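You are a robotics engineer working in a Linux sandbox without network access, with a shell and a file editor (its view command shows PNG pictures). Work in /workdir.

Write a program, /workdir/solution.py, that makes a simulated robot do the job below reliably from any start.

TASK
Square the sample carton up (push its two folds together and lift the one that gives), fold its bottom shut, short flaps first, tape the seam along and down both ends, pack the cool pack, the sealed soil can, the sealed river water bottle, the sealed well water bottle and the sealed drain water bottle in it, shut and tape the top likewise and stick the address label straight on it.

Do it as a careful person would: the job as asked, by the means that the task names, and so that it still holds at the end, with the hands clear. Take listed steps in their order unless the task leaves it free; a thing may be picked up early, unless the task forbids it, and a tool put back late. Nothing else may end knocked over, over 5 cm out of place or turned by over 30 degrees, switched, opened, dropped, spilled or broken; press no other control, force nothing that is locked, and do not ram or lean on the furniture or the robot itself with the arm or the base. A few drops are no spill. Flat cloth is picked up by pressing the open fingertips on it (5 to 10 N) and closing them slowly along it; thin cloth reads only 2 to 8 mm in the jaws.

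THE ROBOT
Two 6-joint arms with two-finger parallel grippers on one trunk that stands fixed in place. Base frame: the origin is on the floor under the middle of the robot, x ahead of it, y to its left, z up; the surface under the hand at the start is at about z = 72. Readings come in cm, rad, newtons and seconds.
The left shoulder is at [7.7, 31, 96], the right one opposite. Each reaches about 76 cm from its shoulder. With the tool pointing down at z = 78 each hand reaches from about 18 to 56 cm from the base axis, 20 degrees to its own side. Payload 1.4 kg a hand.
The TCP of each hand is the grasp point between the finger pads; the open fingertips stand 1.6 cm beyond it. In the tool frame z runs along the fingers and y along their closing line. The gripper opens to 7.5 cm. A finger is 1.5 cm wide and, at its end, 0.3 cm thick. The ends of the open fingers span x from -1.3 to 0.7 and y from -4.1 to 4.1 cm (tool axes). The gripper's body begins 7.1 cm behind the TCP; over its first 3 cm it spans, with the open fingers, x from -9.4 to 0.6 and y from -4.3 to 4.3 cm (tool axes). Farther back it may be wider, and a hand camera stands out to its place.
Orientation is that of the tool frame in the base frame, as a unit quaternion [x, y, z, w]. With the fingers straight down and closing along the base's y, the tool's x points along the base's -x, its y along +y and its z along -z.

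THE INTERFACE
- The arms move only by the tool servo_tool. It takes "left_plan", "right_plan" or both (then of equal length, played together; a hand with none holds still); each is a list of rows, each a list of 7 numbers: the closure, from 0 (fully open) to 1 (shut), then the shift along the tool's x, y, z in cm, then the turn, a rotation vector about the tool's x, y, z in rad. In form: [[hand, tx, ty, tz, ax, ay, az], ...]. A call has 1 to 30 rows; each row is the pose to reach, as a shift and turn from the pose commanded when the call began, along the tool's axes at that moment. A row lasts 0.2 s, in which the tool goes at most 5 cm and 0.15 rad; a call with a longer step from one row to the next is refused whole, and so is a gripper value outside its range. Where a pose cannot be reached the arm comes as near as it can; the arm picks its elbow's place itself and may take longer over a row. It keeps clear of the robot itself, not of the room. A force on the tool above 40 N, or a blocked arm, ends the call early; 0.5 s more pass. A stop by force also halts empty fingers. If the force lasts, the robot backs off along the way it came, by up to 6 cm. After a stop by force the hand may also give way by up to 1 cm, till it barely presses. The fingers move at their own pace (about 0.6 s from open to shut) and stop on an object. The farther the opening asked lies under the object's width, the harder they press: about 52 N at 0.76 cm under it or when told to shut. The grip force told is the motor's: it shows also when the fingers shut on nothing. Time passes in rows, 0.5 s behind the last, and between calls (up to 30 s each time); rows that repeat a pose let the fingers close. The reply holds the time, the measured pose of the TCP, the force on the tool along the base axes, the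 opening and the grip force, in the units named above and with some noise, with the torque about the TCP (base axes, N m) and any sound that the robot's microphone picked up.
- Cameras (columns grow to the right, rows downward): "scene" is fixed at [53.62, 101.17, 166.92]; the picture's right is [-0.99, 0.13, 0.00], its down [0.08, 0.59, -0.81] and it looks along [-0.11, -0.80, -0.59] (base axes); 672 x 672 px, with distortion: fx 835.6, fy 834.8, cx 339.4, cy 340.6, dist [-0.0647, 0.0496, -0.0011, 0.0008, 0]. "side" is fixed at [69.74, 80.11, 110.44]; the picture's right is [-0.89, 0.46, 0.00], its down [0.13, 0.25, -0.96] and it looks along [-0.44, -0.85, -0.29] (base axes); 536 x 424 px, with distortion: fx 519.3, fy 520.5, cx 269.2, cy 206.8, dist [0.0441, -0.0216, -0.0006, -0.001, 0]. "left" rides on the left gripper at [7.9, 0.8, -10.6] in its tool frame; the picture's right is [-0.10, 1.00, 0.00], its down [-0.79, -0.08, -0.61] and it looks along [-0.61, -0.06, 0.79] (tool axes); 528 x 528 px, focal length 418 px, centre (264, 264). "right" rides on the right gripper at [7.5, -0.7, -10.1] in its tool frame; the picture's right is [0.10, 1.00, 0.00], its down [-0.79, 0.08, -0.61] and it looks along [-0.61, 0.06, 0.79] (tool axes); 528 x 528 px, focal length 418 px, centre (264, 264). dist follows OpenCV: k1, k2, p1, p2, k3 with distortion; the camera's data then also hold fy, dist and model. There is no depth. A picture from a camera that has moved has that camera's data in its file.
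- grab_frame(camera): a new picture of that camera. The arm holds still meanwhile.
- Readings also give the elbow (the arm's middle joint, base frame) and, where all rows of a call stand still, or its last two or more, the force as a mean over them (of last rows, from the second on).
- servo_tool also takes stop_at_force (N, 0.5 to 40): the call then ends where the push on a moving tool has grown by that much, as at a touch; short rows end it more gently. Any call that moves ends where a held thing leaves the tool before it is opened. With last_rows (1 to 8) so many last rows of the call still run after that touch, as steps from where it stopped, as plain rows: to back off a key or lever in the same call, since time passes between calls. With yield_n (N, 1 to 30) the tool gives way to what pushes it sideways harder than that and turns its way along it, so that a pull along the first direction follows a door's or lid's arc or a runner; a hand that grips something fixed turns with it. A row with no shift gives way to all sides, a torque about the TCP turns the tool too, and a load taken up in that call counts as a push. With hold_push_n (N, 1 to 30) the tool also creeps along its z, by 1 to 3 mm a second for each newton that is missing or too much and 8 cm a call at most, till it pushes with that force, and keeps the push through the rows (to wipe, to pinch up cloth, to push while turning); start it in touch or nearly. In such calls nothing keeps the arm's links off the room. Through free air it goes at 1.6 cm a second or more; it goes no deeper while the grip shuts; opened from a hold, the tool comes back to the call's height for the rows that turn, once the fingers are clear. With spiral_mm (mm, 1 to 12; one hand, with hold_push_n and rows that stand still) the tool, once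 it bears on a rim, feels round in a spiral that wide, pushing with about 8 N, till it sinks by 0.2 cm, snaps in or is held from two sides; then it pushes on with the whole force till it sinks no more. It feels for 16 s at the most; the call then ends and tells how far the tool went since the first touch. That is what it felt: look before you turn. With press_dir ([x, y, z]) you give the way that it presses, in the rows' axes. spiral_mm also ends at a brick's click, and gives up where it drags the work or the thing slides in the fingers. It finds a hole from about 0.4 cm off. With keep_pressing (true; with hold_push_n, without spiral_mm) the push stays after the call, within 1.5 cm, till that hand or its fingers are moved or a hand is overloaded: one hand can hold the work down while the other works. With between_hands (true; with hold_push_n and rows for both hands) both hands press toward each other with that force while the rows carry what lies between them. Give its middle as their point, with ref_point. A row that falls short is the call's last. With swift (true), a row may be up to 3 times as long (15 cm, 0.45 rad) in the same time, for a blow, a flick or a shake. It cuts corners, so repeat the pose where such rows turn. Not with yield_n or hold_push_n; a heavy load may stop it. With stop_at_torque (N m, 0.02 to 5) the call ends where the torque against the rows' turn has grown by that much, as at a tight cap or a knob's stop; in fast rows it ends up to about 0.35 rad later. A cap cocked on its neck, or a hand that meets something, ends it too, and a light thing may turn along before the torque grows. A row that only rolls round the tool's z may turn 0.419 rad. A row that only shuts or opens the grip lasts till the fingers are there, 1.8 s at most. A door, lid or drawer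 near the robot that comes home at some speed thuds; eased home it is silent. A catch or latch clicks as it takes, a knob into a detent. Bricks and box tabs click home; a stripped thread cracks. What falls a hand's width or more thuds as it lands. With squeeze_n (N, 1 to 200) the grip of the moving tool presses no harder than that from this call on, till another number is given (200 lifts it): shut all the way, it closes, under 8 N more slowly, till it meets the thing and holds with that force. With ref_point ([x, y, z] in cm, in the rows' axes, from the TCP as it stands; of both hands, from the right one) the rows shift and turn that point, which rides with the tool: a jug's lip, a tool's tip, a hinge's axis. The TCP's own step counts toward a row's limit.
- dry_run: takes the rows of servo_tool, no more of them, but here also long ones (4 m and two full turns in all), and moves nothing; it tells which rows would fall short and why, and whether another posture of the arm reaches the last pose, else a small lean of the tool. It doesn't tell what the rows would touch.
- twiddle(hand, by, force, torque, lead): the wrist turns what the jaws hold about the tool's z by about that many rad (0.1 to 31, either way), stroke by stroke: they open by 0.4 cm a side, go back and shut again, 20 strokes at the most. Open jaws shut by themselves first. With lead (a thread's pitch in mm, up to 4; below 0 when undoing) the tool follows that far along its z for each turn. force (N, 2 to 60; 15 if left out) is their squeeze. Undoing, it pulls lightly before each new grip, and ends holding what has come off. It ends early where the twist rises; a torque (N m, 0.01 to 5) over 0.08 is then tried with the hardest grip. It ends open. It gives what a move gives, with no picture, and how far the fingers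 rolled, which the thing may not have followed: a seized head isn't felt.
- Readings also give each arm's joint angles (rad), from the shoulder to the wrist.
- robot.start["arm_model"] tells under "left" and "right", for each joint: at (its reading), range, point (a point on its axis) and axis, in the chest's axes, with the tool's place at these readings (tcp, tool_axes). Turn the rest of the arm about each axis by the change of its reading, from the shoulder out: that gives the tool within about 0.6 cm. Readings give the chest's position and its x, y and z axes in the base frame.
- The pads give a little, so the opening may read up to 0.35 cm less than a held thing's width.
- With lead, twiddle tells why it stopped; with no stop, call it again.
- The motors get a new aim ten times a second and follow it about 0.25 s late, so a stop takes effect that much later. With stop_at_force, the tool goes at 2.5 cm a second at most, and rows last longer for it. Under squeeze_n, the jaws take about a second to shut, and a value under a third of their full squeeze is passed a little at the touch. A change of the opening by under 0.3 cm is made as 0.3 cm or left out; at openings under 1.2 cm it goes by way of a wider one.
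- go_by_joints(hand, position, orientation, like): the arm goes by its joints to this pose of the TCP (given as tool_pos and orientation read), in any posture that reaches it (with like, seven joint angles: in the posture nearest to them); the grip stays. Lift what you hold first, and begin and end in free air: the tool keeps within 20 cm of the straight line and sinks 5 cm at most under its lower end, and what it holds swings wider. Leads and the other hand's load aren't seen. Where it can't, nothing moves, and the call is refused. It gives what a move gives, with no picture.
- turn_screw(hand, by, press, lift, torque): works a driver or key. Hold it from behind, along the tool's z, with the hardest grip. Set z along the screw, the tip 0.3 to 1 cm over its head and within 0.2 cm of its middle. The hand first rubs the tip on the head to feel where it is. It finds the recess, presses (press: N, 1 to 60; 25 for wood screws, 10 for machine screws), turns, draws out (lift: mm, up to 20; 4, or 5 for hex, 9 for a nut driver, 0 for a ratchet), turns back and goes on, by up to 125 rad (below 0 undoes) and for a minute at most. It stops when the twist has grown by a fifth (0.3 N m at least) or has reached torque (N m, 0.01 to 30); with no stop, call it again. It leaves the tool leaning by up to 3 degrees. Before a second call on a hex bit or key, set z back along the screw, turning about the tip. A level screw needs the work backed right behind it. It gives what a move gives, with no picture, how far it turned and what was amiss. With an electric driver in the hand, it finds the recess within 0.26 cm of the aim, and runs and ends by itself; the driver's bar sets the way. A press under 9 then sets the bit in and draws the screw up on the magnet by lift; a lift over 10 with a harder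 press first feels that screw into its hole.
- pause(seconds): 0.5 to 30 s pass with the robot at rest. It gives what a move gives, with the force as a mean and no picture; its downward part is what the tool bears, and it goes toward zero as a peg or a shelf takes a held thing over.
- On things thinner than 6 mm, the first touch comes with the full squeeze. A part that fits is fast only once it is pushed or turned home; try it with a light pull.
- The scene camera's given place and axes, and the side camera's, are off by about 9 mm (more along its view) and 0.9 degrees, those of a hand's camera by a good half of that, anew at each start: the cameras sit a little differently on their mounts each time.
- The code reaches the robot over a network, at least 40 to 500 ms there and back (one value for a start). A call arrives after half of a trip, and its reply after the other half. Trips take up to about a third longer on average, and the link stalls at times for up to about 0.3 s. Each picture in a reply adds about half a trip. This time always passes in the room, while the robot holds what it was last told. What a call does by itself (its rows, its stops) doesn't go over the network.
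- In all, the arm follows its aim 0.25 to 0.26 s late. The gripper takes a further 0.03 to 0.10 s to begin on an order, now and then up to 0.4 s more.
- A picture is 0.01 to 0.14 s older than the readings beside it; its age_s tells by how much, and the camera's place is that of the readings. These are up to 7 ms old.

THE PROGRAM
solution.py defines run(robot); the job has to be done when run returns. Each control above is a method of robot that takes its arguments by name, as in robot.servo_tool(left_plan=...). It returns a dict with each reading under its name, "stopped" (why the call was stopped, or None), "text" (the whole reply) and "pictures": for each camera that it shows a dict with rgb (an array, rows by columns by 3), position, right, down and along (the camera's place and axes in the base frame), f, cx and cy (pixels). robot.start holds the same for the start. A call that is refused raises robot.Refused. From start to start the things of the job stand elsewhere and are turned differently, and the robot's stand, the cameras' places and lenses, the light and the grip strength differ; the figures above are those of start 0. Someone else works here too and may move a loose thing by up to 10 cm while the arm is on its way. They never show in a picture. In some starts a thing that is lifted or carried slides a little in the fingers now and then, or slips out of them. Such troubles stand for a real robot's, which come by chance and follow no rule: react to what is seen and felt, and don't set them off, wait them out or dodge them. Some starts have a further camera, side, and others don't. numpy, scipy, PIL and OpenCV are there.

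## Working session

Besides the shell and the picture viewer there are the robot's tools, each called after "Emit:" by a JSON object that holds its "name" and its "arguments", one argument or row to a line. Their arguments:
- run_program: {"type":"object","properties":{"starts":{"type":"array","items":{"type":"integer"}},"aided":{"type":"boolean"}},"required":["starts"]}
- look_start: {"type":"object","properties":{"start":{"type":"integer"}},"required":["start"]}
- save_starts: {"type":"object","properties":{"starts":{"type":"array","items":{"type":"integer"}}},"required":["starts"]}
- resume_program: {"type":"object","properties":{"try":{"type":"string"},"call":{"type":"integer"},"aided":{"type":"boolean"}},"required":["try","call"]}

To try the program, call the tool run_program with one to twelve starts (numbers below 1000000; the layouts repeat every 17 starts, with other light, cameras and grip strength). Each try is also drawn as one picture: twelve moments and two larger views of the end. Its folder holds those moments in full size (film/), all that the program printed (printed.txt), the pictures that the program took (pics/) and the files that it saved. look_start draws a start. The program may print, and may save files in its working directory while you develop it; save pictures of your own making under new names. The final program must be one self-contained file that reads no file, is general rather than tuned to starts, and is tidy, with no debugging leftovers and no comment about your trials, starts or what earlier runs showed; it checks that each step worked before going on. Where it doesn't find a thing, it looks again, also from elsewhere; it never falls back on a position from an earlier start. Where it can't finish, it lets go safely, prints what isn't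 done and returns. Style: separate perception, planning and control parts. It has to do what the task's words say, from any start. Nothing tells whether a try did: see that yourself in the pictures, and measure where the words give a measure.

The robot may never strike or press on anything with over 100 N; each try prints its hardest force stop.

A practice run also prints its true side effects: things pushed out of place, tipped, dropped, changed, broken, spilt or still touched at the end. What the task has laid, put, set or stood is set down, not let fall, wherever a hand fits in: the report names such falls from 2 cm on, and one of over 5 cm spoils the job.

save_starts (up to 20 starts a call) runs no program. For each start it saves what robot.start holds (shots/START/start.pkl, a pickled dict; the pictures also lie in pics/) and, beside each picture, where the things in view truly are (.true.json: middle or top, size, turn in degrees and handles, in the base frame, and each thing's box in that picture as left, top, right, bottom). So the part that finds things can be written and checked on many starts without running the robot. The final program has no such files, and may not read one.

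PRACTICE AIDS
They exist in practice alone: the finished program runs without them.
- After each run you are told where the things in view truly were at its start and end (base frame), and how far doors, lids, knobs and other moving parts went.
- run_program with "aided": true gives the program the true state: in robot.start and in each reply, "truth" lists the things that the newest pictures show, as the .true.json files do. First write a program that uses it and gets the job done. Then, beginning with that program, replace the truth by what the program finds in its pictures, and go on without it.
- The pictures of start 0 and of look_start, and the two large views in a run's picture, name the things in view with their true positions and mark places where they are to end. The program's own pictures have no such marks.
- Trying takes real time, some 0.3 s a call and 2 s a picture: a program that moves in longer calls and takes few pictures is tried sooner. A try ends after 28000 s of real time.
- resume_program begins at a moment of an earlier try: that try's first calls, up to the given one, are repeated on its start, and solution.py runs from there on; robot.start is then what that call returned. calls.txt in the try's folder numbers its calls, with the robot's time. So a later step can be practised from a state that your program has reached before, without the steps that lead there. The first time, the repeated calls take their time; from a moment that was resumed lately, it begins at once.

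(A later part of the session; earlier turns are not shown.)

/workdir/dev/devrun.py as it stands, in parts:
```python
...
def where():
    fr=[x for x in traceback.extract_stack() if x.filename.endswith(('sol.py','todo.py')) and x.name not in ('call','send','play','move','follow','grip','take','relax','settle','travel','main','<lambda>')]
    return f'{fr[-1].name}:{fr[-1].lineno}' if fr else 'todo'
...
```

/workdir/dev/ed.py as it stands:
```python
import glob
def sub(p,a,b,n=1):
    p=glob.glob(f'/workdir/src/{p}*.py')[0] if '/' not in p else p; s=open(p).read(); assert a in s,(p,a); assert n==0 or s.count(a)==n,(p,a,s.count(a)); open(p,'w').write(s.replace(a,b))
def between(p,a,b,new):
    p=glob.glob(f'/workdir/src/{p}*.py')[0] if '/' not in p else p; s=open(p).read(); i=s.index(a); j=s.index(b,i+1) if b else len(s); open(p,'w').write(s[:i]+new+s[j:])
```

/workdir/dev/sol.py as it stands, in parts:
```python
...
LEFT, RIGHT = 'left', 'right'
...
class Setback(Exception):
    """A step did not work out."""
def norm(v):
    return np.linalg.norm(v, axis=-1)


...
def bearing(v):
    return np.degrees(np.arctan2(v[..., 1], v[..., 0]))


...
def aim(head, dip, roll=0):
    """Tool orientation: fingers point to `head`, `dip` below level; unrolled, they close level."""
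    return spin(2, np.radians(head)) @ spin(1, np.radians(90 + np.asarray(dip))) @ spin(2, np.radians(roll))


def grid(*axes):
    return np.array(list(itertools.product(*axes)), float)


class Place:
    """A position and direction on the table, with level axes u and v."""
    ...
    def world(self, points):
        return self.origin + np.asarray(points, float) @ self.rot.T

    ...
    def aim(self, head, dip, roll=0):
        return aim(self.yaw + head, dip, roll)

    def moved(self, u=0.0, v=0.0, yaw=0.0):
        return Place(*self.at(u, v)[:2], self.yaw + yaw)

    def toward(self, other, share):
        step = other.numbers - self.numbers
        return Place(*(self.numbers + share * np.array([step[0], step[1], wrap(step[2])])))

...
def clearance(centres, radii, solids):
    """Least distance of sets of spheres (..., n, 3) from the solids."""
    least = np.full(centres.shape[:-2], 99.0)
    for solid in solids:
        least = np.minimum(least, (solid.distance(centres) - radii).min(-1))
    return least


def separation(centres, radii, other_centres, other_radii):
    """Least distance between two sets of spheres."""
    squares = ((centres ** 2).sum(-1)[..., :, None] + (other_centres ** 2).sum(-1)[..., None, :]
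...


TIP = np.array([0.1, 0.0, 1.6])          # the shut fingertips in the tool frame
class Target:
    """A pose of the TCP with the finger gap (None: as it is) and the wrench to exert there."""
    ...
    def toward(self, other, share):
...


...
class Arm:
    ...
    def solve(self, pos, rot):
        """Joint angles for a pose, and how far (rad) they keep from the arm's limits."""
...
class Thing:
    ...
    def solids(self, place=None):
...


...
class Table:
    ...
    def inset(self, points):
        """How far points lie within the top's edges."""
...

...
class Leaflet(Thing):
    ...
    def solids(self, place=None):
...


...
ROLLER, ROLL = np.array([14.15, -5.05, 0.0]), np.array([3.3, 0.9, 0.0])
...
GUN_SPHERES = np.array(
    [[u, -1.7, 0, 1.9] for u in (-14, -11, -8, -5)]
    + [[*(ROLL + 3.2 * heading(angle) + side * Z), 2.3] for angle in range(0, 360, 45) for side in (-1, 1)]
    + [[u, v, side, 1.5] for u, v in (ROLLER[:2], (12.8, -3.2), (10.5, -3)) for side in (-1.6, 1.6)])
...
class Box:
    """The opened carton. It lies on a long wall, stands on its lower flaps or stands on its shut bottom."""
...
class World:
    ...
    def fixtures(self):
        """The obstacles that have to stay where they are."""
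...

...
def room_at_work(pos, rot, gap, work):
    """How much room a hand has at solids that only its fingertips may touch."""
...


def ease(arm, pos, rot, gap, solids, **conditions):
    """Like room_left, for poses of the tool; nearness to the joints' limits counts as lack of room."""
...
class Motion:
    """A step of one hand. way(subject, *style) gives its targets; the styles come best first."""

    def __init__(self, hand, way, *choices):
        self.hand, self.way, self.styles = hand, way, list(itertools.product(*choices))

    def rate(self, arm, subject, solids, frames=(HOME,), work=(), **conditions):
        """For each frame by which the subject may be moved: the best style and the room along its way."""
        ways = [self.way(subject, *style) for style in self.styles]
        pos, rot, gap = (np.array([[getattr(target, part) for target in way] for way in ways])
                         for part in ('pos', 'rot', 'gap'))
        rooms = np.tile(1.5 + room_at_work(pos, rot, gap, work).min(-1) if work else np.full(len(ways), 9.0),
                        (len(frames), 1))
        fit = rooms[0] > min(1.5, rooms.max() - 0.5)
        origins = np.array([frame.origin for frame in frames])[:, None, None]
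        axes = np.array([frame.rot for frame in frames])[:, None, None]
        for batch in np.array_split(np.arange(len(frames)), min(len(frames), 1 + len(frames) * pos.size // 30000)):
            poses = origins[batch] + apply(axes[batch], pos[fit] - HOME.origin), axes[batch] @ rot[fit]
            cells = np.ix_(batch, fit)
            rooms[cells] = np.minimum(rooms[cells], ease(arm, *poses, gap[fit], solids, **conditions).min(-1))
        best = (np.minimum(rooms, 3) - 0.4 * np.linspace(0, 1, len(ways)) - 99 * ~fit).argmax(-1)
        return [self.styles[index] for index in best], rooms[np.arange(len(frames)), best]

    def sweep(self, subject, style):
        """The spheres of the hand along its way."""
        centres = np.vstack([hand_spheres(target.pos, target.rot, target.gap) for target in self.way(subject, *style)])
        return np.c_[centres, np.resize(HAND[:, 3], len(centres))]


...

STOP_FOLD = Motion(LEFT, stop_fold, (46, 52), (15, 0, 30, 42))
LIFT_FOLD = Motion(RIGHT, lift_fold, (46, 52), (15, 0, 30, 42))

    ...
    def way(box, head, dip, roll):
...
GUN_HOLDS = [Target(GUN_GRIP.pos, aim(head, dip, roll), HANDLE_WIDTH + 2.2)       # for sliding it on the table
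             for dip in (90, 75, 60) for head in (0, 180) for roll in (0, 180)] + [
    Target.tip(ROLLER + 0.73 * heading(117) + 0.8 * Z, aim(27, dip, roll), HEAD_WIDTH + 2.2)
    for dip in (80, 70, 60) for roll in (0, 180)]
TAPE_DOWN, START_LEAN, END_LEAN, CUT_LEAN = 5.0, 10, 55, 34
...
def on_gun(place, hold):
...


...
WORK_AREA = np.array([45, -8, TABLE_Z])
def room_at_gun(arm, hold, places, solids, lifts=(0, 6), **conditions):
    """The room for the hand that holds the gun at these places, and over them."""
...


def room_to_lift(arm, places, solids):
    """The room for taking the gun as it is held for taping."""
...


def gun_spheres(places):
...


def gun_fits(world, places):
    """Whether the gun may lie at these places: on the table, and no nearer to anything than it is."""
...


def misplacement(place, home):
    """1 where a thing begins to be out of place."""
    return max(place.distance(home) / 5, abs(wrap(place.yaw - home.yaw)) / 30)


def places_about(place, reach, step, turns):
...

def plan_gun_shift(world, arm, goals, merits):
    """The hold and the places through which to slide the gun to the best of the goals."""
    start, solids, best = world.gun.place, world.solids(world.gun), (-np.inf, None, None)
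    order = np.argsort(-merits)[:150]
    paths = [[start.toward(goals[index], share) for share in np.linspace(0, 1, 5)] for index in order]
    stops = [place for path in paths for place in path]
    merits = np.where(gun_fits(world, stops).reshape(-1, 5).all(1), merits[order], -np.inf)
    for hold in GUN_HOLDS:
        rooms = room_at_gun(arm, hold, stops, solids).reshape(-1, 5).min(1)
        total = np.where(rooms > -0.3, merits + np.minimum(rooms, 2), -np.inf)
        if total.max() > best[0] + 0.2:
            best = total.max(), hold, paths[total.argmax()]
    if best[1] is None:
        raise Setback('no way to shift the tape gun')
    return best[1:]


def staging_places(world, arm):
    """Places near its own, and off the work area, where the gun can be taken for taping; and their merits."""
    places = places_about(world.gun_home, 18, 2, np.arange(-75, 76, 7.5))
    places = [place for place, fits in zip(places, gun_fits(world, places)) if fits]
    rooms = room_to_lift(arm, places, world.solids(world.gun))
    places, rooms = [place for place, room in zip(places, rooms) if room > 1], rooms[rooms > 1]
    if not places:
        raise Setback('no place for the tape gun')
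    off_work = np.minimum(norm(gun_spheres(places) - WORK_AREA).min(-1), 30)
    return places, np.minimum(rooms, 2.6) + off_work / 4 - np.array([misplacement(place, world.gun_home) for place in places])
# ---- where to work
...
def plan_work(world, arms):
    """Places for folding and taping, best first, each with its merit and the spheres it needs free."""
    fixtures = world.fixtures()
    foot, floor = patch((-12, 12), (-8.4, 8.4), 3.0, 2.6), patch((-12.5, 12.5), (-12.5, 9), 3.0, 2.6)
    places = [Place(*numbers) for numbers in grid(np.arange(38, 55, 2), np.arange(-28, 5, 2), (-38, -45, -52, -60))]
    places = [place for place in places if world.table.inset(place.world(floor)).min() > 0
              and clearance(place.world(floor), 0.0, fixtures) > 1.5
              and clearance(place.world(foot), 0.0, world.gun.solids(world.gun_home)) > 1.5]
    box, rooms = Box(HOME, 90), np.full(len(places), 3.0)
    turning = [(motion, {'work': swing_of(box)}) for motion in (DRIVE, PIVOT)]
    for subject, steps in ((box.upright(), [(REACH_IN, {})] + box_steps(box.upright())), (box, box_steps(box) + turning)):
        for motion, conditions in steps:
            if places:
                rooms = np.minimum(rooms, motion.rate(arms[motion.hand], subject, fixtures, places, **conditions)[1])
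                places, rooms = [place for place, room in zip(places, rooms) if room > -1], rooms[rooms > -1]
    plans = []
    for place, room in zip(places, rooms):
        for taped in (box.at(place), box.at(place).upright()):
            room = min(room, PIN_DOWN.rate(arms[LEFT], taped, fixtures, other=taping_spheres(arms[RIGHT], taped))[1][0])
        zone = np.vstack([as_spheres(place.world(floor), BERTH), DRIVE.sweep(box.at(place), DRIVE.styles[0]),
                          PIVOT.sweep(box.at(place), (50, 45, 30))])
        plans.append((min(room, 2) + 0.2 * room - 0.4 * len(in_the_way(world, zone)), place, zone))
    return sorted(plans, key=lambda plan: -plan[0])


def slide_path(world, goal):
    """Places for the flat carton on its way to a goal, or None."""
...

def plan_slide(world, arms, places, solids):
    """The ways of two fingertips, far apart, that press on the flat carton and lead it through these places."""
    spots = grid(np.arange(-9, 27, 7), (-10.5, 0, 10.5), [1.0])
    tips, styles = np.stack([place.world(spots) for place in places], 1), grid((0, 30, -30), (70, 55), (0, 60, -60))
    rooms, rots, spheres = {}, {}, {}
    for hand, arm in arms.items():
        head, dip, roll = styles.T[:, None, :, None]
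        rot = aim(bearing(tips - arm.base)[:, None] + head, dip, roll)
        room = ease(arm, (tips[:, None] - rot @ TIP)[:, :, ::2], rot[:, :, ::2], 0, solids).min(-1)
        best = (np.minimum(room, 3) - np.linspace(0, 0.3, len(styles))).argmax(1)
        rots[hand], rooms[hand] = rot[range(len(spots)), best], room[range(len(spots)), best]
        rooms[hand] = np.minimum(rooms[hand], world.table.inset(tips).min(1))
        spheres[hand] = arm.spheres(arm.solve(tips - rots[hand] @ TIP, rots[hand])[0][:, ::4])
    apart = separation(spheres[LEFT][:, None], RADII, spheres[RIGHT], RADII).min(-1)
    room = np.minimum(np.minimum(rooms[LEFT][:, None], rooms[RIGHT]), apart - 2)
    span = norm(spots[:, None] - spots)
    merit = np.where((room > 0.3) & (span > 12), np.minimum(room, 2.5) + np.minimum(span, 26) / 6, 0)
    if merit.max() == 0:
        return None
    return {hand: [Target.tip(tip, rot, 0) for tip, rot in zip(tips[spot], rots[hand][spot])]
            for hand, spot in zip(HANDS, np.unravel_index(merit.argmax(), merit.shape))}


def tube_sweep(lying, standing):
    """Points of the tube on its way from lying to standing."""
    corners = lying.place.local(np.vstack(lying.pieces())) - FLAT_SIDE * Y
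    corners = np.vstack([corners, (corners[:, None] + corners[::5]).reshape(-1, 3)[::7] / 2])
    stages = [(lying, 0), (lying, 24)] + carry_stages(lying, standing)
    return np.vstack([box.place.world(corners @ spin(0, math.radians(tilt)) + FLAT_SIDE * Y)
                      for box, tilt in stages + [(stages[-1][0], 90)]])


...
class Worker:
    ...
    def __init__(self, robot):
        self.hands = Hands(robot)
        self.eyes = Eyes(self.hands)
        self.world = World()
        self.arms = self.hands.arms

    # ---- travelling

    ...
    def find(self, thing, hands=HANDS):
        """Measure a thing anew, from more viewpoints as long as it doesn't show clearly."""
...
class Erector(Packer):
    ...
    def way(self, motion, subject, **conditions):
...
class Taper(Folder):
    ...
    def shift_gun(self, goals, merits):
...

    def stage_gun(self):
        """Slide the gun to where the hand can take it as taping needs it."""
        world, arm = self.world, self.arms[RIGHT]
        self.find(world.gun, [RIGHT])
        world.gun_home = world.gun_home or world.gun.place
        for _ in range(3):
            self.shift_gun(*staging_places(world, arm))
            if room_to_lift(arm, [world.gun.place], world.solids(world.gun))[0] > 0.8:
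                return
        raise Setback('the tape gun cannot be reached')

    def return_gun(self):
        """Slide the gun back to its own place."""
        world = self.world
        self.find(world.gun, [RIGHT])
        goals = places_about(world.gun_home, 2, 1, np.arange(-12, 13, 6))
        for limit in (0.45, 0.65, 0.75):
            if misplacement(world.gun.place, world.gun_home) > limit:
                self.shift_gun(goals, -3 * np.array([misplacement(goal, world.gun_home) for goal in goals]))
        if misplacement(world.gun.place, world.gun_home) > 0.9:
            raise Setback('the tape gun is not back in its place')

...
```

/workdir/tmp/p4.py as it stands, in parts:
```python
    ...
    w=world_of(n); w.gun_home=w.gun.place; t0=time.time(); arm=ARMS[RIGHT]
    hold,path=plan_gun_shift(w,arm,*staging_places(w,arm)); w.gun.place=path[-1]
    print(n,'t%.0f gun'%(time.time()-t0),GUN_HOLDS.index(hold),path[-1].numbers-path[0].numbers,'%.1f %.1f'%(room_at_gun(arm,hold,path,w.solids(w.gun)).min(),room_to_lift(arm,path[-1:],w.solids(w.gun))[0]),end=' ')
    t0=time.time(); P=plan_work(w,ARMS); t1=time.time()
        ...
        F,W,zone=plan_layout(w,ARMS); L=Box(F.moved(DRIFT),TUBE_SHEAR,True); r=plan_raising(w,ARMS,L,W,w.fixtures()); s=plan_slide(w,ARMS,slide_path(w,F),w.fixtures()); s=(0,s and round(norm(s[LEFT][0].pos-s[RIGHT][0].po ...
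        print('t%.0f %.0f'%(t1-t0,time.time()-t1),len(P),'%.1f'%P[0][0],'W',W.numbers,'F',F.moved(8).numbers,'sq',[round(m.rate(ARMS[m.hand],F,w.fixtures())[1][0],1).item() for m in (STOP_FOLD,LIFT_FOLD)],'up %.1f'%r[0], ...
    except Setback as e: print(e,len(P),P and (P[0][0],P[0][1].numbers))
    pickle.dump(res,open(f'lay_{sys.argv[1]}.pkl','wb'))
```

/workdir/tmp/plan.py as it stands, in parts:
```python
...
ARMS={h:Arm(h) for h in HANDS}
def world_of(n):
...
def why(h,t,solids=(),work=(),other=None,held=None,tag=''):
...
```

```bash
cd /workdir/dev; python3 - <<'EOF'
from ed import *
sub('f_',"STOP_FOLD = Motion(LEFT, stop_fold, (46, 52), (15, 0, 30, 42))\nLIFT_FOLD = Motion(RIGHT, lift_fold, (46, 52), (15, 0, 30, 42))",
"STOP_FOLD = Motion(LEFT, stop_fold, (46, 52, 60), (15, 0, 30, 42, -20, -35))\nLIFT_FOLD = Motion(RIGHT, lift_fold, (46, 52, 60), (15, 0, 30, 42, 55, 68))")
sub('g_layout',"w.gun" if 0 else "world.gun.solids(world.gun_home)) > 1.5]","world.gun.solids(world.gun_home)) > -0.8]")
sub('g_gun',"    if not places:\n        raise Setback('no place for the tape gun')\n","    if not places:\n        return None\n")
EOF
./build; cd ../tmp; python3 - <<'EOF'
s=open('p4.py').read()
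s=s.replace("""    hold,path=plan_gun_shift(w,arm,*staging_places(w,arm)); w.gun.place=path[-1]
    print(n,'t%.0f gun'%(time.time()-t0),GUN_HOLDS.index(hold),path[-1].numbers-path[0].numbers,'%.1f %.1f'%(room_at_gun(arm,hold,path,w.solids(w.gun)).min(),room_to_lift(arm,path[-1:],w.solids(w.gun))[0]),end=' ')""",
"""    def stage():
        g=staging_places(w,arm)
        if not g: print(n,'no staging',end=' '); return
        try: hold,path=plan_gun_shift(w,arm,*g)
        except Setback as e: print(n,e,end=' '); return
        w.gun.place=path[-1]
        print(n,'t%.0f gun'%(time.time()-t0),GUN_HOLDS.index(hold),path[-1].numbers-path[0].numbers,'%.1f %.1f'%(room_at_gun(arm,hold,path,w.solids(w.gun)).min(),room_to_lift(arm,path[-1:],w.solids(w.gun))[0]),end=' '); return 1
    staged=stage()""")
s=s.replace("res[n]=(F,W,zone,w.gun.place)","res[n]=(F,W,zone,w.gun.place)\n        if not staged: w.carton=Box(W,90); w.items=[]; stage(); print()")
s=s.replace("'sq',[round(m.rate(ARMS[m.hand],F,w.fixtures())[1][0],1).item()","'sq',[(m.rate(ARMS[m.hand],F,w.fixtures())[0][0],round(m.rate(ARMS[m.hand],F,w.fixtures())[1][0],1).item())")
open('p4.py','w').write(s)
EOF
(OMP_NUM_THREADS=1 python3 p4.py 0 1 2 3 4 5 6 7 > p4a.txt 2>&1 &) ; OMP_NUM_THREADS=1 python3 p4.py 8 9 10 11 12 13 14 15 16 > p4b.txt 2>&1; sleep 5; cat p4a.txt p4b.txt
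```

```text
0 t2 gun 13 [-2.3 -3.3 22.5] 2.7 3.0 t3 19 41 1.4 W [ 42. -14. -60.] F [ 41.5 -18.  -63. ] sq [((60, 0), 2.5), ((60, 55), 2.5)] up 1.9 ('right', (48, 25, 90)) -60.0 slide (30,) 1
1 t1 gun 13 [-3.4 -4.9 30. ] 2.6 2.7 t2 5 24 0.6 W [ 42. -18. -60.] F [ 40. -16. -57.] sq [((60, -35), 1.8), ((60, 68), 1.6)] up 1.8 ('right', (60, 0, 90)) -60.0 slide (24,) 4
2 t2 gun 13 [-2.3 -3.3 30. ] 2.5 3.6 t2 25 39 1.4 W [ 42. -20. -60.] F [ 40. -18. -93.] sq [((52, 30), 3.2), ((46, 68), 2.9)] up 1.8 ('right', (60, 0, -90)) -60.0 slide (28,) 2
3 t1 gun 13 [-3.4 -4.9 30. ] 2.6 2.7 t0 6 3 0.3 W [ 42. -20. -60.] F [  40.   -2. -111.] sq [((52, 30), 3.2), ((60, 0), 3.0)] up 1.9 ('right', (60, 25, -90)) -75.0 slide (26,) 4
4 t1 gun 13 [-3.4 -4.9 37.5] 2.8 2.3 t3 24 44 1.5 W [ 42. -12. -60.] F [  41.5  -16.  -105. ] sq [((52, 30), 3.2), ((46, 68), 2.9)] up 3.0 ('right', (60, 0, -90)) -60.0 slide (30,) 3
5 t1 gun 13 [-3.4 -4.9 30. ] 2.6 2.7 t2 13 41 1.0 W [ 42. -18. -60.] F [ 41.5 -16.  -57. ] sq [((60, -35), 2.3), ((60, 68), 2.1)] up 1.9 ('right', (48, 0, 90)) -60.0 slide (24,) 2
6 t1 gun 14 [  7.7  -3.  -60. ] 2.0 2.4 t2 21 38 1.5 W [ 42. -12. -60.] F [  40.  -12. -105.] sq [((52, 30), 3.2), ((60, 15), 3.3)] up 2.8 ('right', (60, 0, -90)) -60.0 slide (28,) 1
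7 t1 gun 0 [ -0.2 -10.2  30. ] 5.8 3.1 t1 36 10 1.0 W [ 42. -10. -60.] F [ 38.5   4.  -63. ] sq [((60, -35), 2.3), ((46, 68), 2.9)] up 2.6 ('right', (60, 25, 90)) -60.0 slide (30,) 0
8 t2 gun 13 [-2.3 -3.3 22.5] 2.7 3.0 t3 35 41 0.7 W [ 42. -12. -60.] F [ 44.5 -18.  -57. ] sq [((60, 0), 3.0), ((60, 68), 3.3)] up 1.9 ('right', (35, 25, 90)) -60.0 slide (30,) 2
9 t1 gun 0 [ -0.2 -10.2  30. ] 5.8 2.9 t1 39 12 0.9 W [ 44. -16. -60.] F [  40.  -14. -111.] sq [((52, 30), 3.2), ((60, 0), 3.0)] up 3.0 ('right', (60, 0, -90)) -60.0 slide (30,) 0
10 no staging t1 36 18 1.0 W [ 42. -10. -60.] F [ 41.5  -6.  -99. ] sq [((52, 30), 3.2), ((46, 68), 2.9)] up 1.9 ('right', (60, 0, -90)) -60.0 slide (30,) 2
10 no way to shift the tape gun 
11 t2 gun 13 [-2.3 -3.3 22.5] 2.7 3.6 no room to work in 45 (np.float64(0.5769593970897751), array([ 42., -18., -60.]))
12 no staging t1 32 18 1.0 W [ 42. -10. -60.] F [ 41.5  -4.  -99. ] sq [((52, 30), 3.2), ((46, 68), 2.9)] up 2.7 ('right', (60, 0, -90)) -60.0 slide (30,) 2
12 no way to shift the tape gun 
13 t1 gun 13 [-3.4 -4.9 37.5] 2.8 2.3 t2 18 26 1.4 W [ 42. -18. -60.] F [ 40. -14. -99.] sq [((52, 30), 3.2), ((46, 68), 2.9)] up 1.9 ('right', (60, 0, -90)) -60.0 slide (30,) 2
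14 t1 gun 14 [-3.4 -4.9 37.5] 2.5 2.3 t2 14 38 1.5 W [ 42. -12. -60.] F [ 40. -18. -93.] sq [((52, 30), 3.2), ((46, 68), 2.9)] up 1.9 ('right', (60, 0, -90)) -60.0 slide (28,) 0
15 t1 gun 0 [-2.  -0.3 15. ] 2.2 3.6 t1 37 20 0.9 W [ 44. -16. -60.] F [  41.5  -26.  -111. ] sq [((52, 30), 3.2), ((60, 15), 3.3)] up 3.0 ('right', (35, -25, -90)) -60.0 slide (28,) 0
16 t2 gun 0 [-1.1 -1.6  0. ] 4.9 2.6 t0 3 2 -0.7 W [ 40. -22. -60.] F [ 38.5 -24.  -63. ] sq [((60, -35), 2.3), ((60, 42), 2.5)] up 1.9 ('right', (60, 25, 90)) -60.0 slide (18,) 2
```

```bash
cd /workdir/dev; python3 - <<'EOF'
from ed import *
sub('f_','''    """A step of one hand. way(subject, *style) gives its targets; the styles come best first."""

    def __init__(self, hand, way, *choices):
        self.hand, self.way, self.styles = hand, way, list(itertools.product(*choices))
''','''    """A step of one hand. way(subject, *style) gives its targets; the styles come best first.

    An awkward style counts as having little room, so it is used only where no other will do.
    """

    def __init__(self, hand, way, *choices, awkward=lambda *style: False):
        self.hand, self.way, self.styles = hand, way, list(itertools.product(*choices))
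        self.most_room = np.array([0.8 if awkward(*style) else 9.0 for style in self.styles])
''')
sub('f_','''        rooms = np.tile(1.5 + room_at_work(pos, rot, gap, work).min(-1) if work else np.full(len(ways), 9.0),
                        (len(frames), 1))
        fit = rooms[0] > min(1.5, rooms.max() - 0.5)
''','''        rooms = np.tile(1.5 + room_at_work(pos, rot, gap, work).min(-1) if work else self.most_room, (len(frames), 1))
        fit = rooms[0] > min(1.5, rooms.max() - 0.5) if work else rooms[0] > 0
''')
sub('f_',"(15, 0, 30, 42, -20, -35))","(15, 0, 30, 42, -20, -35), awkward=lambda dip, head: dip > 55)")
sub('f_',"(15, 0, 30, 42, 55, 68))","(15, 0, 30, 42, 55, 68), awkward=lambda dip, head: max(dip, head) > 54)")
EOF
./build; cd ../tmp; rm -f z.png; python3 w4.py 11; cp z.png z1.png; python3 w4.py 16 | head -6; python3 - <<'EOF'
import cv2,numpy as np
cv2.imwrite('z.png',np.hstack([cv2.imread('z1.png'),cv2.imread('z.png')]))
EOF
python3 w1.py 16
```

```text
[(np.float64(0.6), [42.0, -18.0, -60.0]), (np.float64(0.3), [42.0, -12.0, -60.0]), (np.float64(0.2), [42.0, -14.0, -60.0]), (np.float64(0.2), [42.0, -16.0, -60.0]), (np.float64(-0.0), [44.0, -20.0, -60.0]), (np.float64(-0.1), [44.0, -18.0, -60.0]), (np.float64(-0.2), [42.0, -10.0, -60.0]), (np.float64(-0.2), [42.0, -20.0, -60.0])]
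331 56
[ 40. -14. -69.] [2.4 2.6 2.9] raise 1.8 ('right', (60, 25, 90)) path True [False, True] [0.8, 0.8, 0.8]
[ 40. -12. -69.] [2.4 3.4 2.9] raise 1.8 ('right', (60, 25, 90)) path True [False, True] [0.8, 0.8, 0.8]
[ 40. -12. -63.] [1.8 2.7 3.8] raise 1.8 ('right', (60, 0, 90)) path True [False, True] [0.8, 0.8, 0.8]
[ 38.5 -12.  -69. ] [1.8 3.2 1.7] raise 1.7 ('right', (60, 25, 90)) path True [False, True] [0.8, 0.8, 0.8]
[ 38.5 -14.  -69. ] [1.8 2.4 1.7] raise 1.7 ('right', (60, 25, 90)) path True [False, True] [0.8, 0.8, 0.8]
[ 38.5 -10.  -69. ] [1.8 3.2 1.7] raise 1.7 ('right', (60, 25, 90)) path True [False, True] [0.8, 0.8, 0.8]
[ 38.5 -10.  -63. ] [1.5 3.2 2.6] raise 1.8 ('right', (60, 25, 90)) path True [False, True] [0.8, 0.8, 0.8]
[ 38.5 -14.  -63. ] [1.5 2.2 2.6] raise 1.8 ('right', (60, 25, 90)) path True [False, True] [0.8, 0.8, 0.8]
[ 40. -10. -57.] [1.5 3.2 3. ] raise 1.4 ('right', (60, 0, 90)) path True [False, True] [0.4, 0.4, 0.4]
[ 40. -12. -57.] [1.5 1.7 3.1] raise 1.9 ('right', (60, 0, 90)) path True [False, True] [0.9, 0.8, 0.8]
[ 38.5 -12.  -63. ] [1.5 3.4 2.6] raise 1.8 ('right', (60, 25, 90)) path True [False, True] [0.8, 0.8, 0.8]
[ 40. -14. -63.] [1.8 1.2 3.8] raise 1.8 ('right', (60, 0, 90)) path True [False, True] [0.8, 0.8, 0.8]
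[ 38.5 -14.  -75. ] [2.4 2.  1.1] raise 1.1 ('right', (60, 25, 90)) path True [False, True] [0.8, 0.8, 0.8]
[ 38.5 -12.  -75. ] [2.4 3.2 1.1] raise 1.1 ('right', (60, 25, 90)) path True [False, True] [0.8, 0.8, 0.8]
[(np.float64(-0.7), [40.0, -22.0, -60.0]), (np.float64(-0.7), [40.0, -20.0, -60.0])]
178 47
[  41.5   -8.  -111. ] [3.1 2.8 3.9] raise 1.9 ('right', (48, 0, -90)) path True [True, True] [0.9, 0.9, 0.9]
[  40.  -12. -111.] [3.2 2.4 3.5] raise 1.7 ('right', (60, 0, -90)) path True [True, True] [0.7, 0.7, 0.7]
[  40.  -10. -111.] [3.2 2.4 3.5] raise 1.8 ('right', (60, 0, -90)) path True [True, True] [0.8, 0.8, 0.8]
[  43.   -4. -117.] [2.2 2.4 3.7] raise 1.9 ('right', (35, 25, -90)) path True [True, True] [0.1, 0.9, 0.9]
gun [  3.6 -59.4 -35. ] home [  4.7 -57.8 -35. ] feeder [  58.2  -15.4 -120. ] table [ 35.4 -39.  -45. ]
                         40,-14,-45 42,-10,-45  44,-8,-45 44,-14,-45 46,-14,-45 48,-10,-45 44,-20,-45 48,-20,-45 40,-14,-60 42,-10,-60  44,-8,-60 44,-14,-60 46,-14,-60 48,-10,-60 44,-20,-60 48,-20,-60
inset                           5.1        3.7        3.7        8.0        9.4        8.0       12.2       15.0        2.3        0.9        0.9        5.2        6.6        5.2        9.4       12.2
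fixt                           -1.2       -1.0       -1.2       -3.0       -3.0       -3.0       -1.7       -3.0        0.0       -1.9       -2.6       -2.9       -3.0       -3.0       -0.2       -3.0
gunhome                        40.7       45.0       47.8       43.6       45.0       49.2       39.3       42.1       37.9       42.2       45.0       40.8       42.4       46.5       37.1       40.5
U REACH_IN                      1.4       -0.0       -1.9       -0.8       -1.7       -7.7        0.2       -2.2        2.3        0.9       -1.1       -0.5       -1.3       -6.8        1.0       -1.4
U SKI_ON                        4.8        4.7        3.9        5.4        4.4        4.0        3.5        1.3        5.8        5.7        4.9        3.9        5.1        4.8        5.6        3.7
U ROLL_LONG270                 -1.0       -1.0       -0.8       -0.8        0.4        2.3       -0.8        2.4       -0.2        1.4        2.9        2.9        3.5        3.7        3.1        6.5
U TAPE_SEAM                     0.2       -1.5       -3.5        0.7        0.0       -3.5        0.7        3.2        0.3        1.2       -0.2        2.7        4.0       -0.4        2.7        3.8
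U FOLD_SHORTleft                4.6        4.6        4.6        4.6        4.6        4.6       -1.5       -2.6        4.6        4.6        4.6        4.6        4.6        4.6        1.9        0.1
U BACK_WALLleft                 1.8        2.2        3.2        3.2        3.9        3.9        3.2        3.9        2.8        3.9        3.9        3.9        3.9        3.9        3.9        3.9
U BACK_WALLright                3.8        1.5        0.6        1.7        1.7        0.4        1.7        1.7        3.8        3.8        2.0        3.8        3.8        0.9        3.8        2.7
U pin                           2.9        2.9        2.9        2.9        2.9        2.9        2.9        2.9        2.8        2.4        1.8        2.5        1.8        1.3        2.8        1.8
F SKI_ON                        6.1        4.9        3.7        4.6        4.0        4.2        1.2        0.2        3.0        3.5        2.9        4.6        3.8        3.9        5.1        4.5
F TAPE_SEAM                     1.0        2.7        4.0        4.9        4.6        4.4        6.1        6.7        5.1        5.6        4.5        7.3        6.6        4.5        8.3        9.0
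F FOLD_SHORTleft                4.6        4.6        4.6        3.2        1.5        3.5       -4.7       -5.3        4.6        4.6        4.6        2.9        1.9        3.1        0.7       -4.0
F FOLD_SHORTright               2.2        3.0        3.0        2.2        2.3        2.3        2.2        1.7        3.0        3.0        3.0        3.0        3.0        3.0        3.0        3.0
F BACK_WALLright                2.0        2.7        1.7        1.7        1.7        1.7        1.7        1.7        3.8        3.8        3.8        3.8        3.8        3.8        3.8        1.7
F DRIVE                        -0.5        0.2        1.4        1.4        2.2        2.2        1.4        2.7        1.6        2.2        2.2        2.2        3.1        3.1        2.4        3.1
F PIVOT                         3.6        0.9       -0.6        2.7       -1.5       -1.4       -2.5       -8.7        3.7        3.7        1.5        3.7        3.6        0.3        3.6        3.6
F pin                           2.9        2.9        2.9        2.9        2.9        2.8        2.9        2.9        1.8        1.5        1.2        1.8        1.3        0.4        1.8        0.5
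```

View /workdir/tmp/z.png

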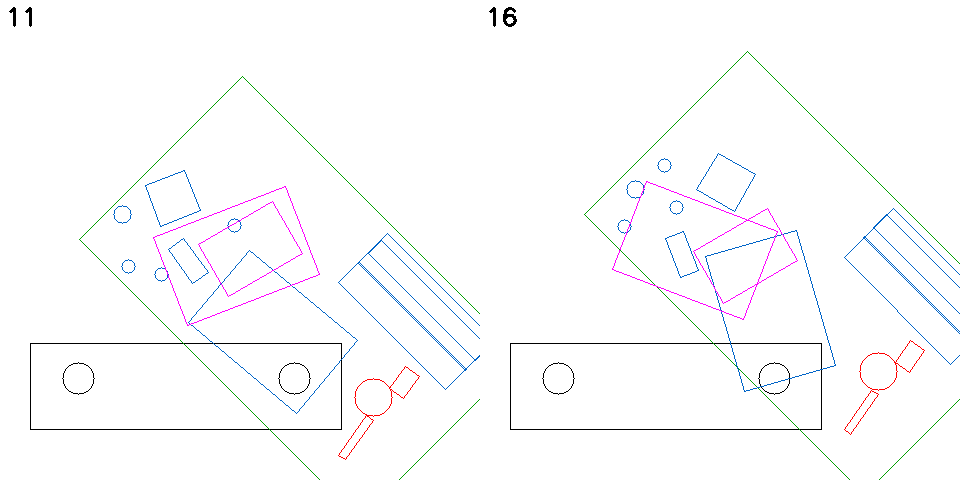

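```bash
cd /workdir/tmp; cat > w6.py <<'EOF'
from plan import *
w=world_of(11); fx=w.fixtures(); path=slide_path(w,Place(40,-12,-69).moved(-8)); print([p.moved(8).numbers for p in path])
spots = grid(np.arange(-9, 27, 7), (-10.5, 0, 10.5), [1.0])
for cnt in (3,5):
  tips, styles = np.stack([place.world(spots) for place in path[:cnt]], 1), grid((0, 30, -30), (85,70, 55), (0, 60, -60))
  for hand, arm in ARMS.items():
    head, dip, roll = styles.T[:, None, :, None]
    rot = aim(bearing(tips - arm.base)[:, None] + head, dip, roll)
    room = ease(arm, (tips[:, None] - rot @ TIP)[:, :, ::2], rot[:, :, ::2], 0, fx).min(-1)
    print(cnt,hand,room.max(1).reshape(-1,3).T, [styles[k,1] for k in room.argmax(1)])
print(tips[:,0,:2].reshape(-1,3,2).transpose(1,0,2).reshape(3,-1))
w=world_of(10); w.gun_home=w.gun.place; w.carton=Box(Place(42,-10,-60),90); w.items=[]; arm=ARMS[RIGHT]
goals,merits=staging_places(w,arm); print(len(goals))
for k in np.argsort(-merits)[:8]:
    path=[w.gun.place.toward(goals[k],s) for s in np.linspace(0,1,5)]
    print(goals[k].numbers,'%.1f'%merits[k],gun_fits(w,path),clearance(gun_spheres(path),GUN_SPHERES[:,3],w.solids(w.gun)))
    r=np.array([room_at_gun(arm,h,path,w.solids(w.gun)) for h in GUN_HOLDS]); b=r.min(1).argmax(); print('    ',b,r[b],r.max(0),r.argmax(0))
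EOF
python3 w6.py
```

```text
[array([  19. ,  -24.1, -130. ]), array([  19.9,  -21.2, -122.4]), array([  21.3,  -18.7, -114.8]), array([  23.3,  -16.6, -107.1]), array([ 25.6, -14.9, -99.5]), array([ 28.5, -13.5, -91.9]), array([ 31.9, -12.6, -84.2]), array([ 35.7, -12.1, -76.6]), array([ 40., -12., -69.])]
3 left [[ -2.2  -3.   -5.6  -5.6  -4.9  -2.8]
 [  6.4   3.2  -1.4  -2.9  -4.   -5.6]
 [  6.8   5.6   3.5  -0.4  -7.7 -16.8]] [np.float64(85.0), np.float64(85.0), np.float64(70.0), np.float64(85.0), np.float64(55.0), np.float64(55.0), np.float64(55.0), np.float64(55.0), np.float64(55.0), np.float64(70.0), np.float64(70.0), np.float64(55.0), np.float64(85.0), np.float64(70.0), np.float64(55.0), np.float64(70.0), np.float64(55.0), np.float64(55.0)]
3 right [[-2.2 -2.7 -4.  -1.3 -1.9 -2.7]
 [ 6.5  2.4 -1.6 -2.3 -1.2 -1.2]
 [ 8.3  6.8  6.2  1.9 -1.  -1.4]] [np.float64(85.0), np.float64(85.0), np.float64(70.0), np.float64(85.0), np.float64(85.0), np.float64(85.0), np.float64(55.0), np.float64(55.0), np.float64(85.0), np.float64(55.0), np.float64(85.0), np.float64(85.0), np.float64(85.0), np.float64(55.0), np.float64(70.0), np.float64(70.0), np.float64(55.0), np.float64(70.0)]
5 left [[ -2.2  -3.   -5.6  -5.6  -4.9  -2.8]
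 [  6.4   3.2  -1.4  -2.9  -4.   -5.6]
 [  6.1   5.6   3.5  -0.4  -7.7 -16.8]] [np.float64(85.0), np.float64(85.0), np.float64(70.0), np.float64(85.0), np.float64(55.0), np.float64(55.0), np.float64(55.0), np.float64(55.0), np.float64(55.0), np.float64(70.0), np.float64(70.0), np.float64(55.0), np.float64(85.0), np.float64(70.0), np.float64(55.0), np.float64(70.0), np.float64(55.0), np.float64(55.0)]
5 right [[-2.2 -2.7 -4.6 -4.1 -2.9 -2.7]
 [ 6.4  2.4 -1.6 -2.3 -3.2 -2.2]
 [ 6.8  6.8  6.2  1.9 -1.  -1.4]] [np.float64(85.0), np.float64(85.0), np.float64(70.0), np.float64(85.0), np.float64(85.0), np.float64(70.0), np.float64(55.0), np.float64(55.0), np.float64(85.0), np.float64(70.0), np.float64(85.0), np.float64(85.0), np.float64(70.0), np.float64(85.0), np.float64(70.0), np.float64(70.0), np.float64(85.0), np.float64(70.0)]
[[ 21.8  -4.4  17.3  -9.7  12.8 -15.1   8.3 -20.4   3.8 -25.8  -0.7 -31.2]
 [ 29.9 -11.1  25.4 -16.5  20.9 -21.8  16.4 -27.2  11.9 -32.6   7.4 -37.9]
 [ 37.9 -17.9  33.4 -23.2  28.9 -28.6  24.4 -33.9  19.9 -39.3  15.4 -44.7]]
4
[  23.3  -37.4 -110. ] 5.2 [ True  True  True  True  True] [2.6 2.  2.8 3.9 2.7]
     12 [ 0.9  0.3 -0.6 -0.7 -0.7] [ 0.9  0.3 -0.6 -0.4  1.5] [12 12 12 10  5]
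[  24.5  -35.8 -102.5] 4.9 [ True  True  True  True  True] [2.6 1.9 2.3 3.4 2.6]
     12 [ 0.9  0.2 -0.7 -0.7 -0.7] [ 0.9  0.2 -0.7 -0.6  1.5] [12 12 12 10  5]
[ 25.6 -34.1 -95. ] 4.5 [ True False False  True  True] [2.6 1.7 1.8 2.6 2.6]
     12 [ 0.9 -0.  -0.7 -0.7 -0.7] [ 0.9 -0.  -0.7 -0.7  1.5] [12 12 12 12  5]
[ 26.8 -32.5 -87.5] 4.1 [ True False False False  True] [2.6 1.6 1.4 1.8 2.4]
     12 [ 0.9 -0.2 -0.7 -0.7  0.1] [ 0.9 -0.2 -0.7 -0.7  1.9] [12 12 12 12  7]
```

```bash
cd /workdir/dev; python3 - <<'EOF'
from ed import *
sub('f_',"    for dip in (80, 70, 60) for roll in (0, 180)]","    for dip in (80, 90, 70, 100, 60) for roll in (0, 180)]")
between('g_layout','def plan_slide','def tube_sweep','''def plan_slide(world, arms, places, solids):
    """The ways of two fingertips, far apart, that press on the flat carton and lead it through these places."""
    spots = grid(np.arange(-9, 27, 7), (-10.5, 0, 10.5), [1.0])
    tips, styles = np.stack([place.world(spots) for place in places], 1), grid((0, 30, -30), (70, 55), (0, 60, -60))
    spot, rooms, rots, spheres = np.arange(len(spots)).repeat(3), {}, {}, {}
    for hand, arm in arms.items():
        head, dip, roll = styles.T[:, None, :, None]
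        rot = aim(bearing(tips - arm.base)[:, None] + head, dip, roll)
        room = ease(arm, (tips[:, None] - rot @ TIP)[:, :, ::2], rot[:, :, ::2], 0, solids).min(-1)
        merit = np.minimum(room, 3) - np.linspace(0, 0.3, len(styles))
        style = (merit.reshape(len(spots), 3, -1).argmax(-1) + np.arange(3) * len(styles) // 3).ravel()
        rots[hand], rooms[hand] = rot[spot, style], np.minimum(room[spot, style], world.table.inset(tips).min(1)[spot])
        spheres[hand] = arm.spheres(arm.solve(tips[spot] - rots[hand] @ TIP, rots[hand])[0][:, ::4])
    room, span = np.minimum(rooms[LEFT][:, None], rooms[RIGHT]), norm(spots[spot][:, None] - spots[spot])
    left, right = np.nonzero((room > 0.3) & (span > 12))
    room = np.minimum(room[left, right], separation(spheres[LEFT][left], RADII, spheres[RIGHT][right], RADII).min(-1) - 2)
    if not np.any(room > 0.3):
        return None
    best = np.where(room > 0.3, np.minimum(room, 2.5) + np.minimum(span[left, right], 26) / 6, 0).argmax()
    return {hand: [Target.tip(tip, rot, 0) for tip, rot in zip(tips[spot[index]], rots[hand][index])]
            for hand, index in ((LEFT, left[best]), (RIGHT, right[best]))}


''')
EOF
./build; cd ../tmp; python3 w6.py | tail -8;  (OMP_NUM_THREADS=1 python3 p4.py 0 1 5 7 > p4a.txt 2>&1 &) ; OMP_NUM_THREADS=1 python3 p4.py 11 10 16 > p4b.txt 2>&1; sleep 15; cat p4a.txt p4b.txt
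```

```text
[  23.3  -37.4 -110. ] 5.2 [ True  True  True  True  True] [2.6 2.  2.8 3.9 2.7]
     12 [ 0.9  0.3 -0.6 -0.7 -0.7] [0.9 0.3 0.2 0.7 1.5] [12 12 14 14  5]
[  24.5  -35.8 -102.5] 4.9 [ True  True  True  True  True] [2.6 1.9 2.3 3.4 2.6]
     12 [ 0.9  0.2 -0.7 -0.7 -0.7] [ 0.9  0.2 -0.4  0.1  1.5] [12 12 14 14  5]
[ 25.6 -34.1 -95. ] 4.5 [ True False False  True  True] [2.6 1.7 1.8 2.6 2.6]
     12 [ 0.9 -0.  -0.7 -0.7 -0.7] [ 0.9 -0.  -0.7 -0.5  1.5] [12 12 12 14  5]
[ 26.8 -32.5 -87.5] 4.1 [ True False False False  True] [2.6 1.6 1.4 1.8 2.4]
     12 [ 0.9 -0.2 -0.7 -0.7  0.1] [ 0.9 -0.2 -0.7 -0.7  1.9] [12 12 12 12  7]
0 t2 gun 13 [-2.3 -3.3 22.5] 2.7 3.0 t3 14 41 1.4 W [ 42. -14. -60.] F [ 41.5 -14.  -75. ] sq [((52, 30), 3.2), ((52, 15), 1.9)] up 1.9 ('right', (60, 25, 90)) -60.0 slide (30,) 2
1 t1 gun 13 [-3.4 -4.9 30. ] 2.6 2.7 t2 5 24 0.6 W [ 42. -18. -60.] F [ 41.5 -16.  -51. ] sq [((46, -35), 0.8), ((60, 68), 0.8)] up 1.8 ('right', (48, 0, 90)) -60.0 slide (21,) 4
5 t1 gun 13 [-3.4 -4.9 30. ] 2.6 2.7 t2 14 41 1.0 W [ 42. -18. -60.] F [ 40. -12. -69.] sq [((52, 0), 2.4), ((52, 42), 1.7)] up 1.9 ('right', (60, 25, 90)) -60.0 slide (24,) 3
7 t1 gun 0 [ -0.2 -10.2  30. ] 5.8 3.1 t1 39 10 1.0 W [ 42. -10. -60.] F [  41.5    0.  -105. ] sq [((52, 30), 3.2), ((52, 42), 2.9)] up 3.0 ('right', (60, 25, -90)) -60.0 slide (30,) 1
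11 t2 gun 13 [-2.3 -3.3 22.5] 2.7 3.6 t3 12 45 0.6 W [ 42. -18. -60.] F [ 40. -12. -63.] sq [((52, -20), 1.8), ((52, 42), 2.7)] up 1.8 ('right', (60, 0, 90)) -60.0 slide (None,) 4
10 no staging t1 47 18 1.0 W [ 42. -10. -60.] F [  40.   -4. -105.] sq [((52, 30), 3.2), ((52, 30), 2.7)] up 1.9 ('right', (60, 0, -90)) -60.0 slide (30,) 2
10 no way to shift the tape gun 
16 t2 gun 0 [-1.1 -1.6  0. ] 4.9 2.6 t0 4 2 -0.7 W [ 40. -22. -60.] F [  38.5  -16.  -105. ] sq [((52, 30), 3.2), ((52, 15), 2.3)] up 1.8 ('right', (60, 0, -90)) -60.0 slide (22,) 3
```

```bash
cd /workdir/dev; python3 - <<'EOF'
from ed import *
between('g_gun','def plan_gun_shift','def staging_places','''def plan_gun_shift(world, arm, goals, merits):
    """The hold and the places through which to slide the gun to the best of the goals.

    Where no single hold goes all the way, the path ends at a place from which another one does.
    """
    start, solids, order = world.gun.place, world.solids(world.gun), np.argsort(-merits)[:150]
    paths = [[start.toward(goals[index], share) for share in np.linspace(0, 1, 5)] for index in order]
    stops = [place for path in paths for place in path]
    merits = np.where(gun_fits(world, stops).reshape(-1, 5).all(1), merits[order], -np.inf)
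    rooms = np.array([room_at_gun(arm, hold, stops, solids).reshape(-1, 5) for hold in GUN_HOLDS])
    onward = np.minimum.accumulate(rooms[..., ::-1], -1)[..., ::-1].max(0)
    rooms = np.minimum(np.minimum.accumulate(rooms, -1), onward)
    total = np.where(rooms > -0.3, merits[:, None] + np.minimum(rooms, 2) - [np.inf, 1.8, 1.7, 1.6, 0], -np.inf)
    total -= np.linspace(0, 0.4, len(GUN_HOLDS))[:, None, None]
    if total.max() == -np.inf:
        raise Setback('no way to shift the tape gun')
    hold, path, last = np.unravel_index(total.argmax(), total.shape)
    return GUN_HOLDS[hold], paths[path][:last + 1]


''')
between('n_','    def stage_gun','    def return_gun','''    def stage_gun(self):
        """Slide the gun to where the hand can take it as taping needs it. Returns whether it lies there."""
        world, arm = self.world, self.arms[RIGHT]
        self.find(world.gun, [RIGHT])
        world.gun_home = world.gun_home or world.gun.place
        for attempt in range(4):
            ready = room_to_lift(arm, [world.gun.place], world.solids(world.gun))[0] > 0.6
            if ready and (attempt or self.work or off_work([world.gun.place]) > 24):
                return True
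            goals = staging_places(world, arm)
            if not goals:
                break
            self.shift_gun(*goals)
        return False

''')
sub('g_gun',"    off_work = np.minimum(norm(gun_spheres(places) - WORK_AREA).min(-1), 30)\n    return places, np.minimum(rooms, 2.6) + off_work / 4 - np.array([misplacement(place, world.gun_home) for place in places])",
"    misplaced = np.array([misplacement(place, world.gun_home) for place in places])\n    return places, np.minimum(rooms, 2.6) + np.minimum(off_work(places), 30) / 4 - misplaced")
sub('g_gun',"def misplacement","def off_work(places):\n    return norm(gun_spheres(places) - WORK_AREA).min(-1)\n\n\ndef misplacement")
sub('j_',"        self.arms = self.hands.arms\n","        self.arms = self.hands.arms\n        self.work = None\n")
EOF
./build; cd ../tmp; cat > w7.py <<'EOF'
from plan import *
arm=ARMS[RIGHT]
for n in (10,0,6,7):
  w=world_of(n); w.gun_home=w.gun.place
  if n==10: w.carton=Box(Place(42,-10,-60),90); w.items=[]
  for k in range(3):
    hold,path=plan_gun_shift(w,arm,*staging_places(w,arm)); w.gun.place=path[-1]; r=room_to_lift(arm,path[-1:],w.solids(w.gun))[0]
    print(n,GUN_HOLDS.index(hold),len(path),path[-1].numbers,room_at_gun(arm,hold,path,w.solids(w.gun)),'%.1f'%r)
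    if r>.6: break
  goals = places_about(w.gun_home, 2, 1, np.arange(-12, 13, 6))
  for k in range(3):
    hold,path=plan_gun_shift(w,arm,goals, -3 * np.array([misplacement(goal, w.gun_home) for goal in goals])); w.gun.place=path[-1]; print('   back',GUN_HOLDS.index(hold),len(path),'%.2f'%misplacement(path[-1],w.gun_home),room_at_gun(arm,hold,path,w.solids(w.gun)))
    if misplacement(path[-1],w.gun_home)<.45: break
EOF
python3 w7.py
```

```text
Traceback (most recent call last):
  File "/workdir/tmp/w7.py", line 7, in <module>
    hold,path=plan_gun_shift(w,arm,*staging_places(w,arm)); w.gun.place=path[-1]; r=room_to_lift(arm,path[-1:],w.solids(w.gun))[0]
              ~~~~~~~~~~~~~~^^^^^^^^^^^^^^^^^^^^^^^^^^^^^^
  File "/workdir/dev/sol.py", line 1727, in plan_gun_shift
    raise Setback('no way to shift the tape gun')
sol.Setback: no way to shift the tape gun
```

```bash
cd /workdir/tmp; cat > w8.py <<'EOF'
from plan import *
arm=ARMS[RIGHT]
w=world_of(10); w.gun_home=w.gun.place; w.carton=Box(Place(42,-10,-60),90); w.items=[]
goals,m=staging_places(w,arm); g=goals[m.argmax()]; path=[w.gun.place.toward(g,s) for s in np.linspace(0,1,5)]
print([p.world(ROLLER)[:2] for p in path])
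for i,h in enumerate(GUN_HOLDS):
    r=room_at_gun(arm,h,path,w.solids(w.gun))
    if r.max()>-.5: print(i,r)
for i in (12,13,14,15):
  for p in path[:4]: why(RIGHT,on_gun(p,GUN_HOLDS[i]),w.solids(w.gun),tag=str(i))
EOF
python3 w8.py
```

```text
[array([ 20.4, -48.9]), array([ 18.9, -51.2]), array([ 17., -52.]), array([ 15.1, -51.3]), array([ 13.7, -49. ])]
1 [-4.4 -8.9 -4.7 -4.2  1. ]
2 [-4.4 -8.9 -4.7 -4.2  1. ]
5 [-10.9  -5.2  -5.4  -3.8   1.5]
6 [ -4.8 -17.4  -2.7  -4.3   0.4]
9 [-6.4 -6.5 -6.4 -3.9  0. ]
10 [-13.6 -19.5 -10.   -0.4  -0.2]
12 [ 0.9  0.3 -0.6 -0.7 -0.7]
14 [-0.5 -1.1  0.2  0.7  0.9]
16 [-0.2 -1.5 -2.7 -2.7 -2.7]
18 [-1.8 -2.  -1.8 -0.9  1.3]
    12 {'trunk': 0.9, 'solids': 1.1, 'all': 0.9} [-49.  13. 144.  16.  83. -41.]
    12 {'trunk': 0.3, 'solids': 0.6, 'all': 0.3} [-56.  15. 141.  16.  85. -29.]
    12 {'trunk': -0.6, 'solids': 2.0, 'all': -0.6} [-61.  15. 141.  15.  87. -15.]
    12 {'trunk': -0.7, 'solids': 2.5, 'all': -0.7} [-65.  13. 144.  14.  90.  -1.]
    13 {'ik': -0.9, 'trunk': -4.6, 'all': -4.6} [-68.   7. 157.  11.  81. 121.]
    13 {'ik': -6.9, 'trunk': -4.6, 'all': -4.6} [-69.   7. 158.   8.  83. 138.]
    13 {'ik': -13.5, 'trunk': -4.3, 'all': -4.3} [-69.   4. 161.   6.  86. 157.]
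    13 {'ik': -21.2, 'trunk': -4.7, 'all': -4.7} [-65.   1. 165.   4.  90. 179.]
    14 {'trunk': 2.3, 'solids': -0.5, 'all': -0.5} [-45.  19. 135.  25.  90. -37.]
    14 {'trunk': 2.2, 'solids': -1.1, 'all': -1.1} [-53.  22. 131.  27.  90. -26.]
    14 {'trunk': 1.5, 'solids': 0.2, 'all': 0.2} [-59.  23. 130.  27.  90. -14.]
    14 {'trunk': 0.9, 'solids': 0.7, 'all': 0.7} [-65.  21. 133.  26.  90.  -1.]
    15 {'ik': -3.4, 'trunk': -4.4, 'all': -4.4} [-60.   8. 151.  21.  90. 128.]
    15 {'ik': -8.8, 'trunk': -4.0, 'all': -4.0} [-64.   9. 150.  21.  90. 143.]
    15 {'ik': -14.7, 'trunk': -3.7, 'all': -3.7} [-66.   8. 151.  21.  90. 160.]
    15 {'ik': -21.3, 'trunk': -3.5, 'all': -3.5} [-65.   6. 154.  20.  90. 179.]
```

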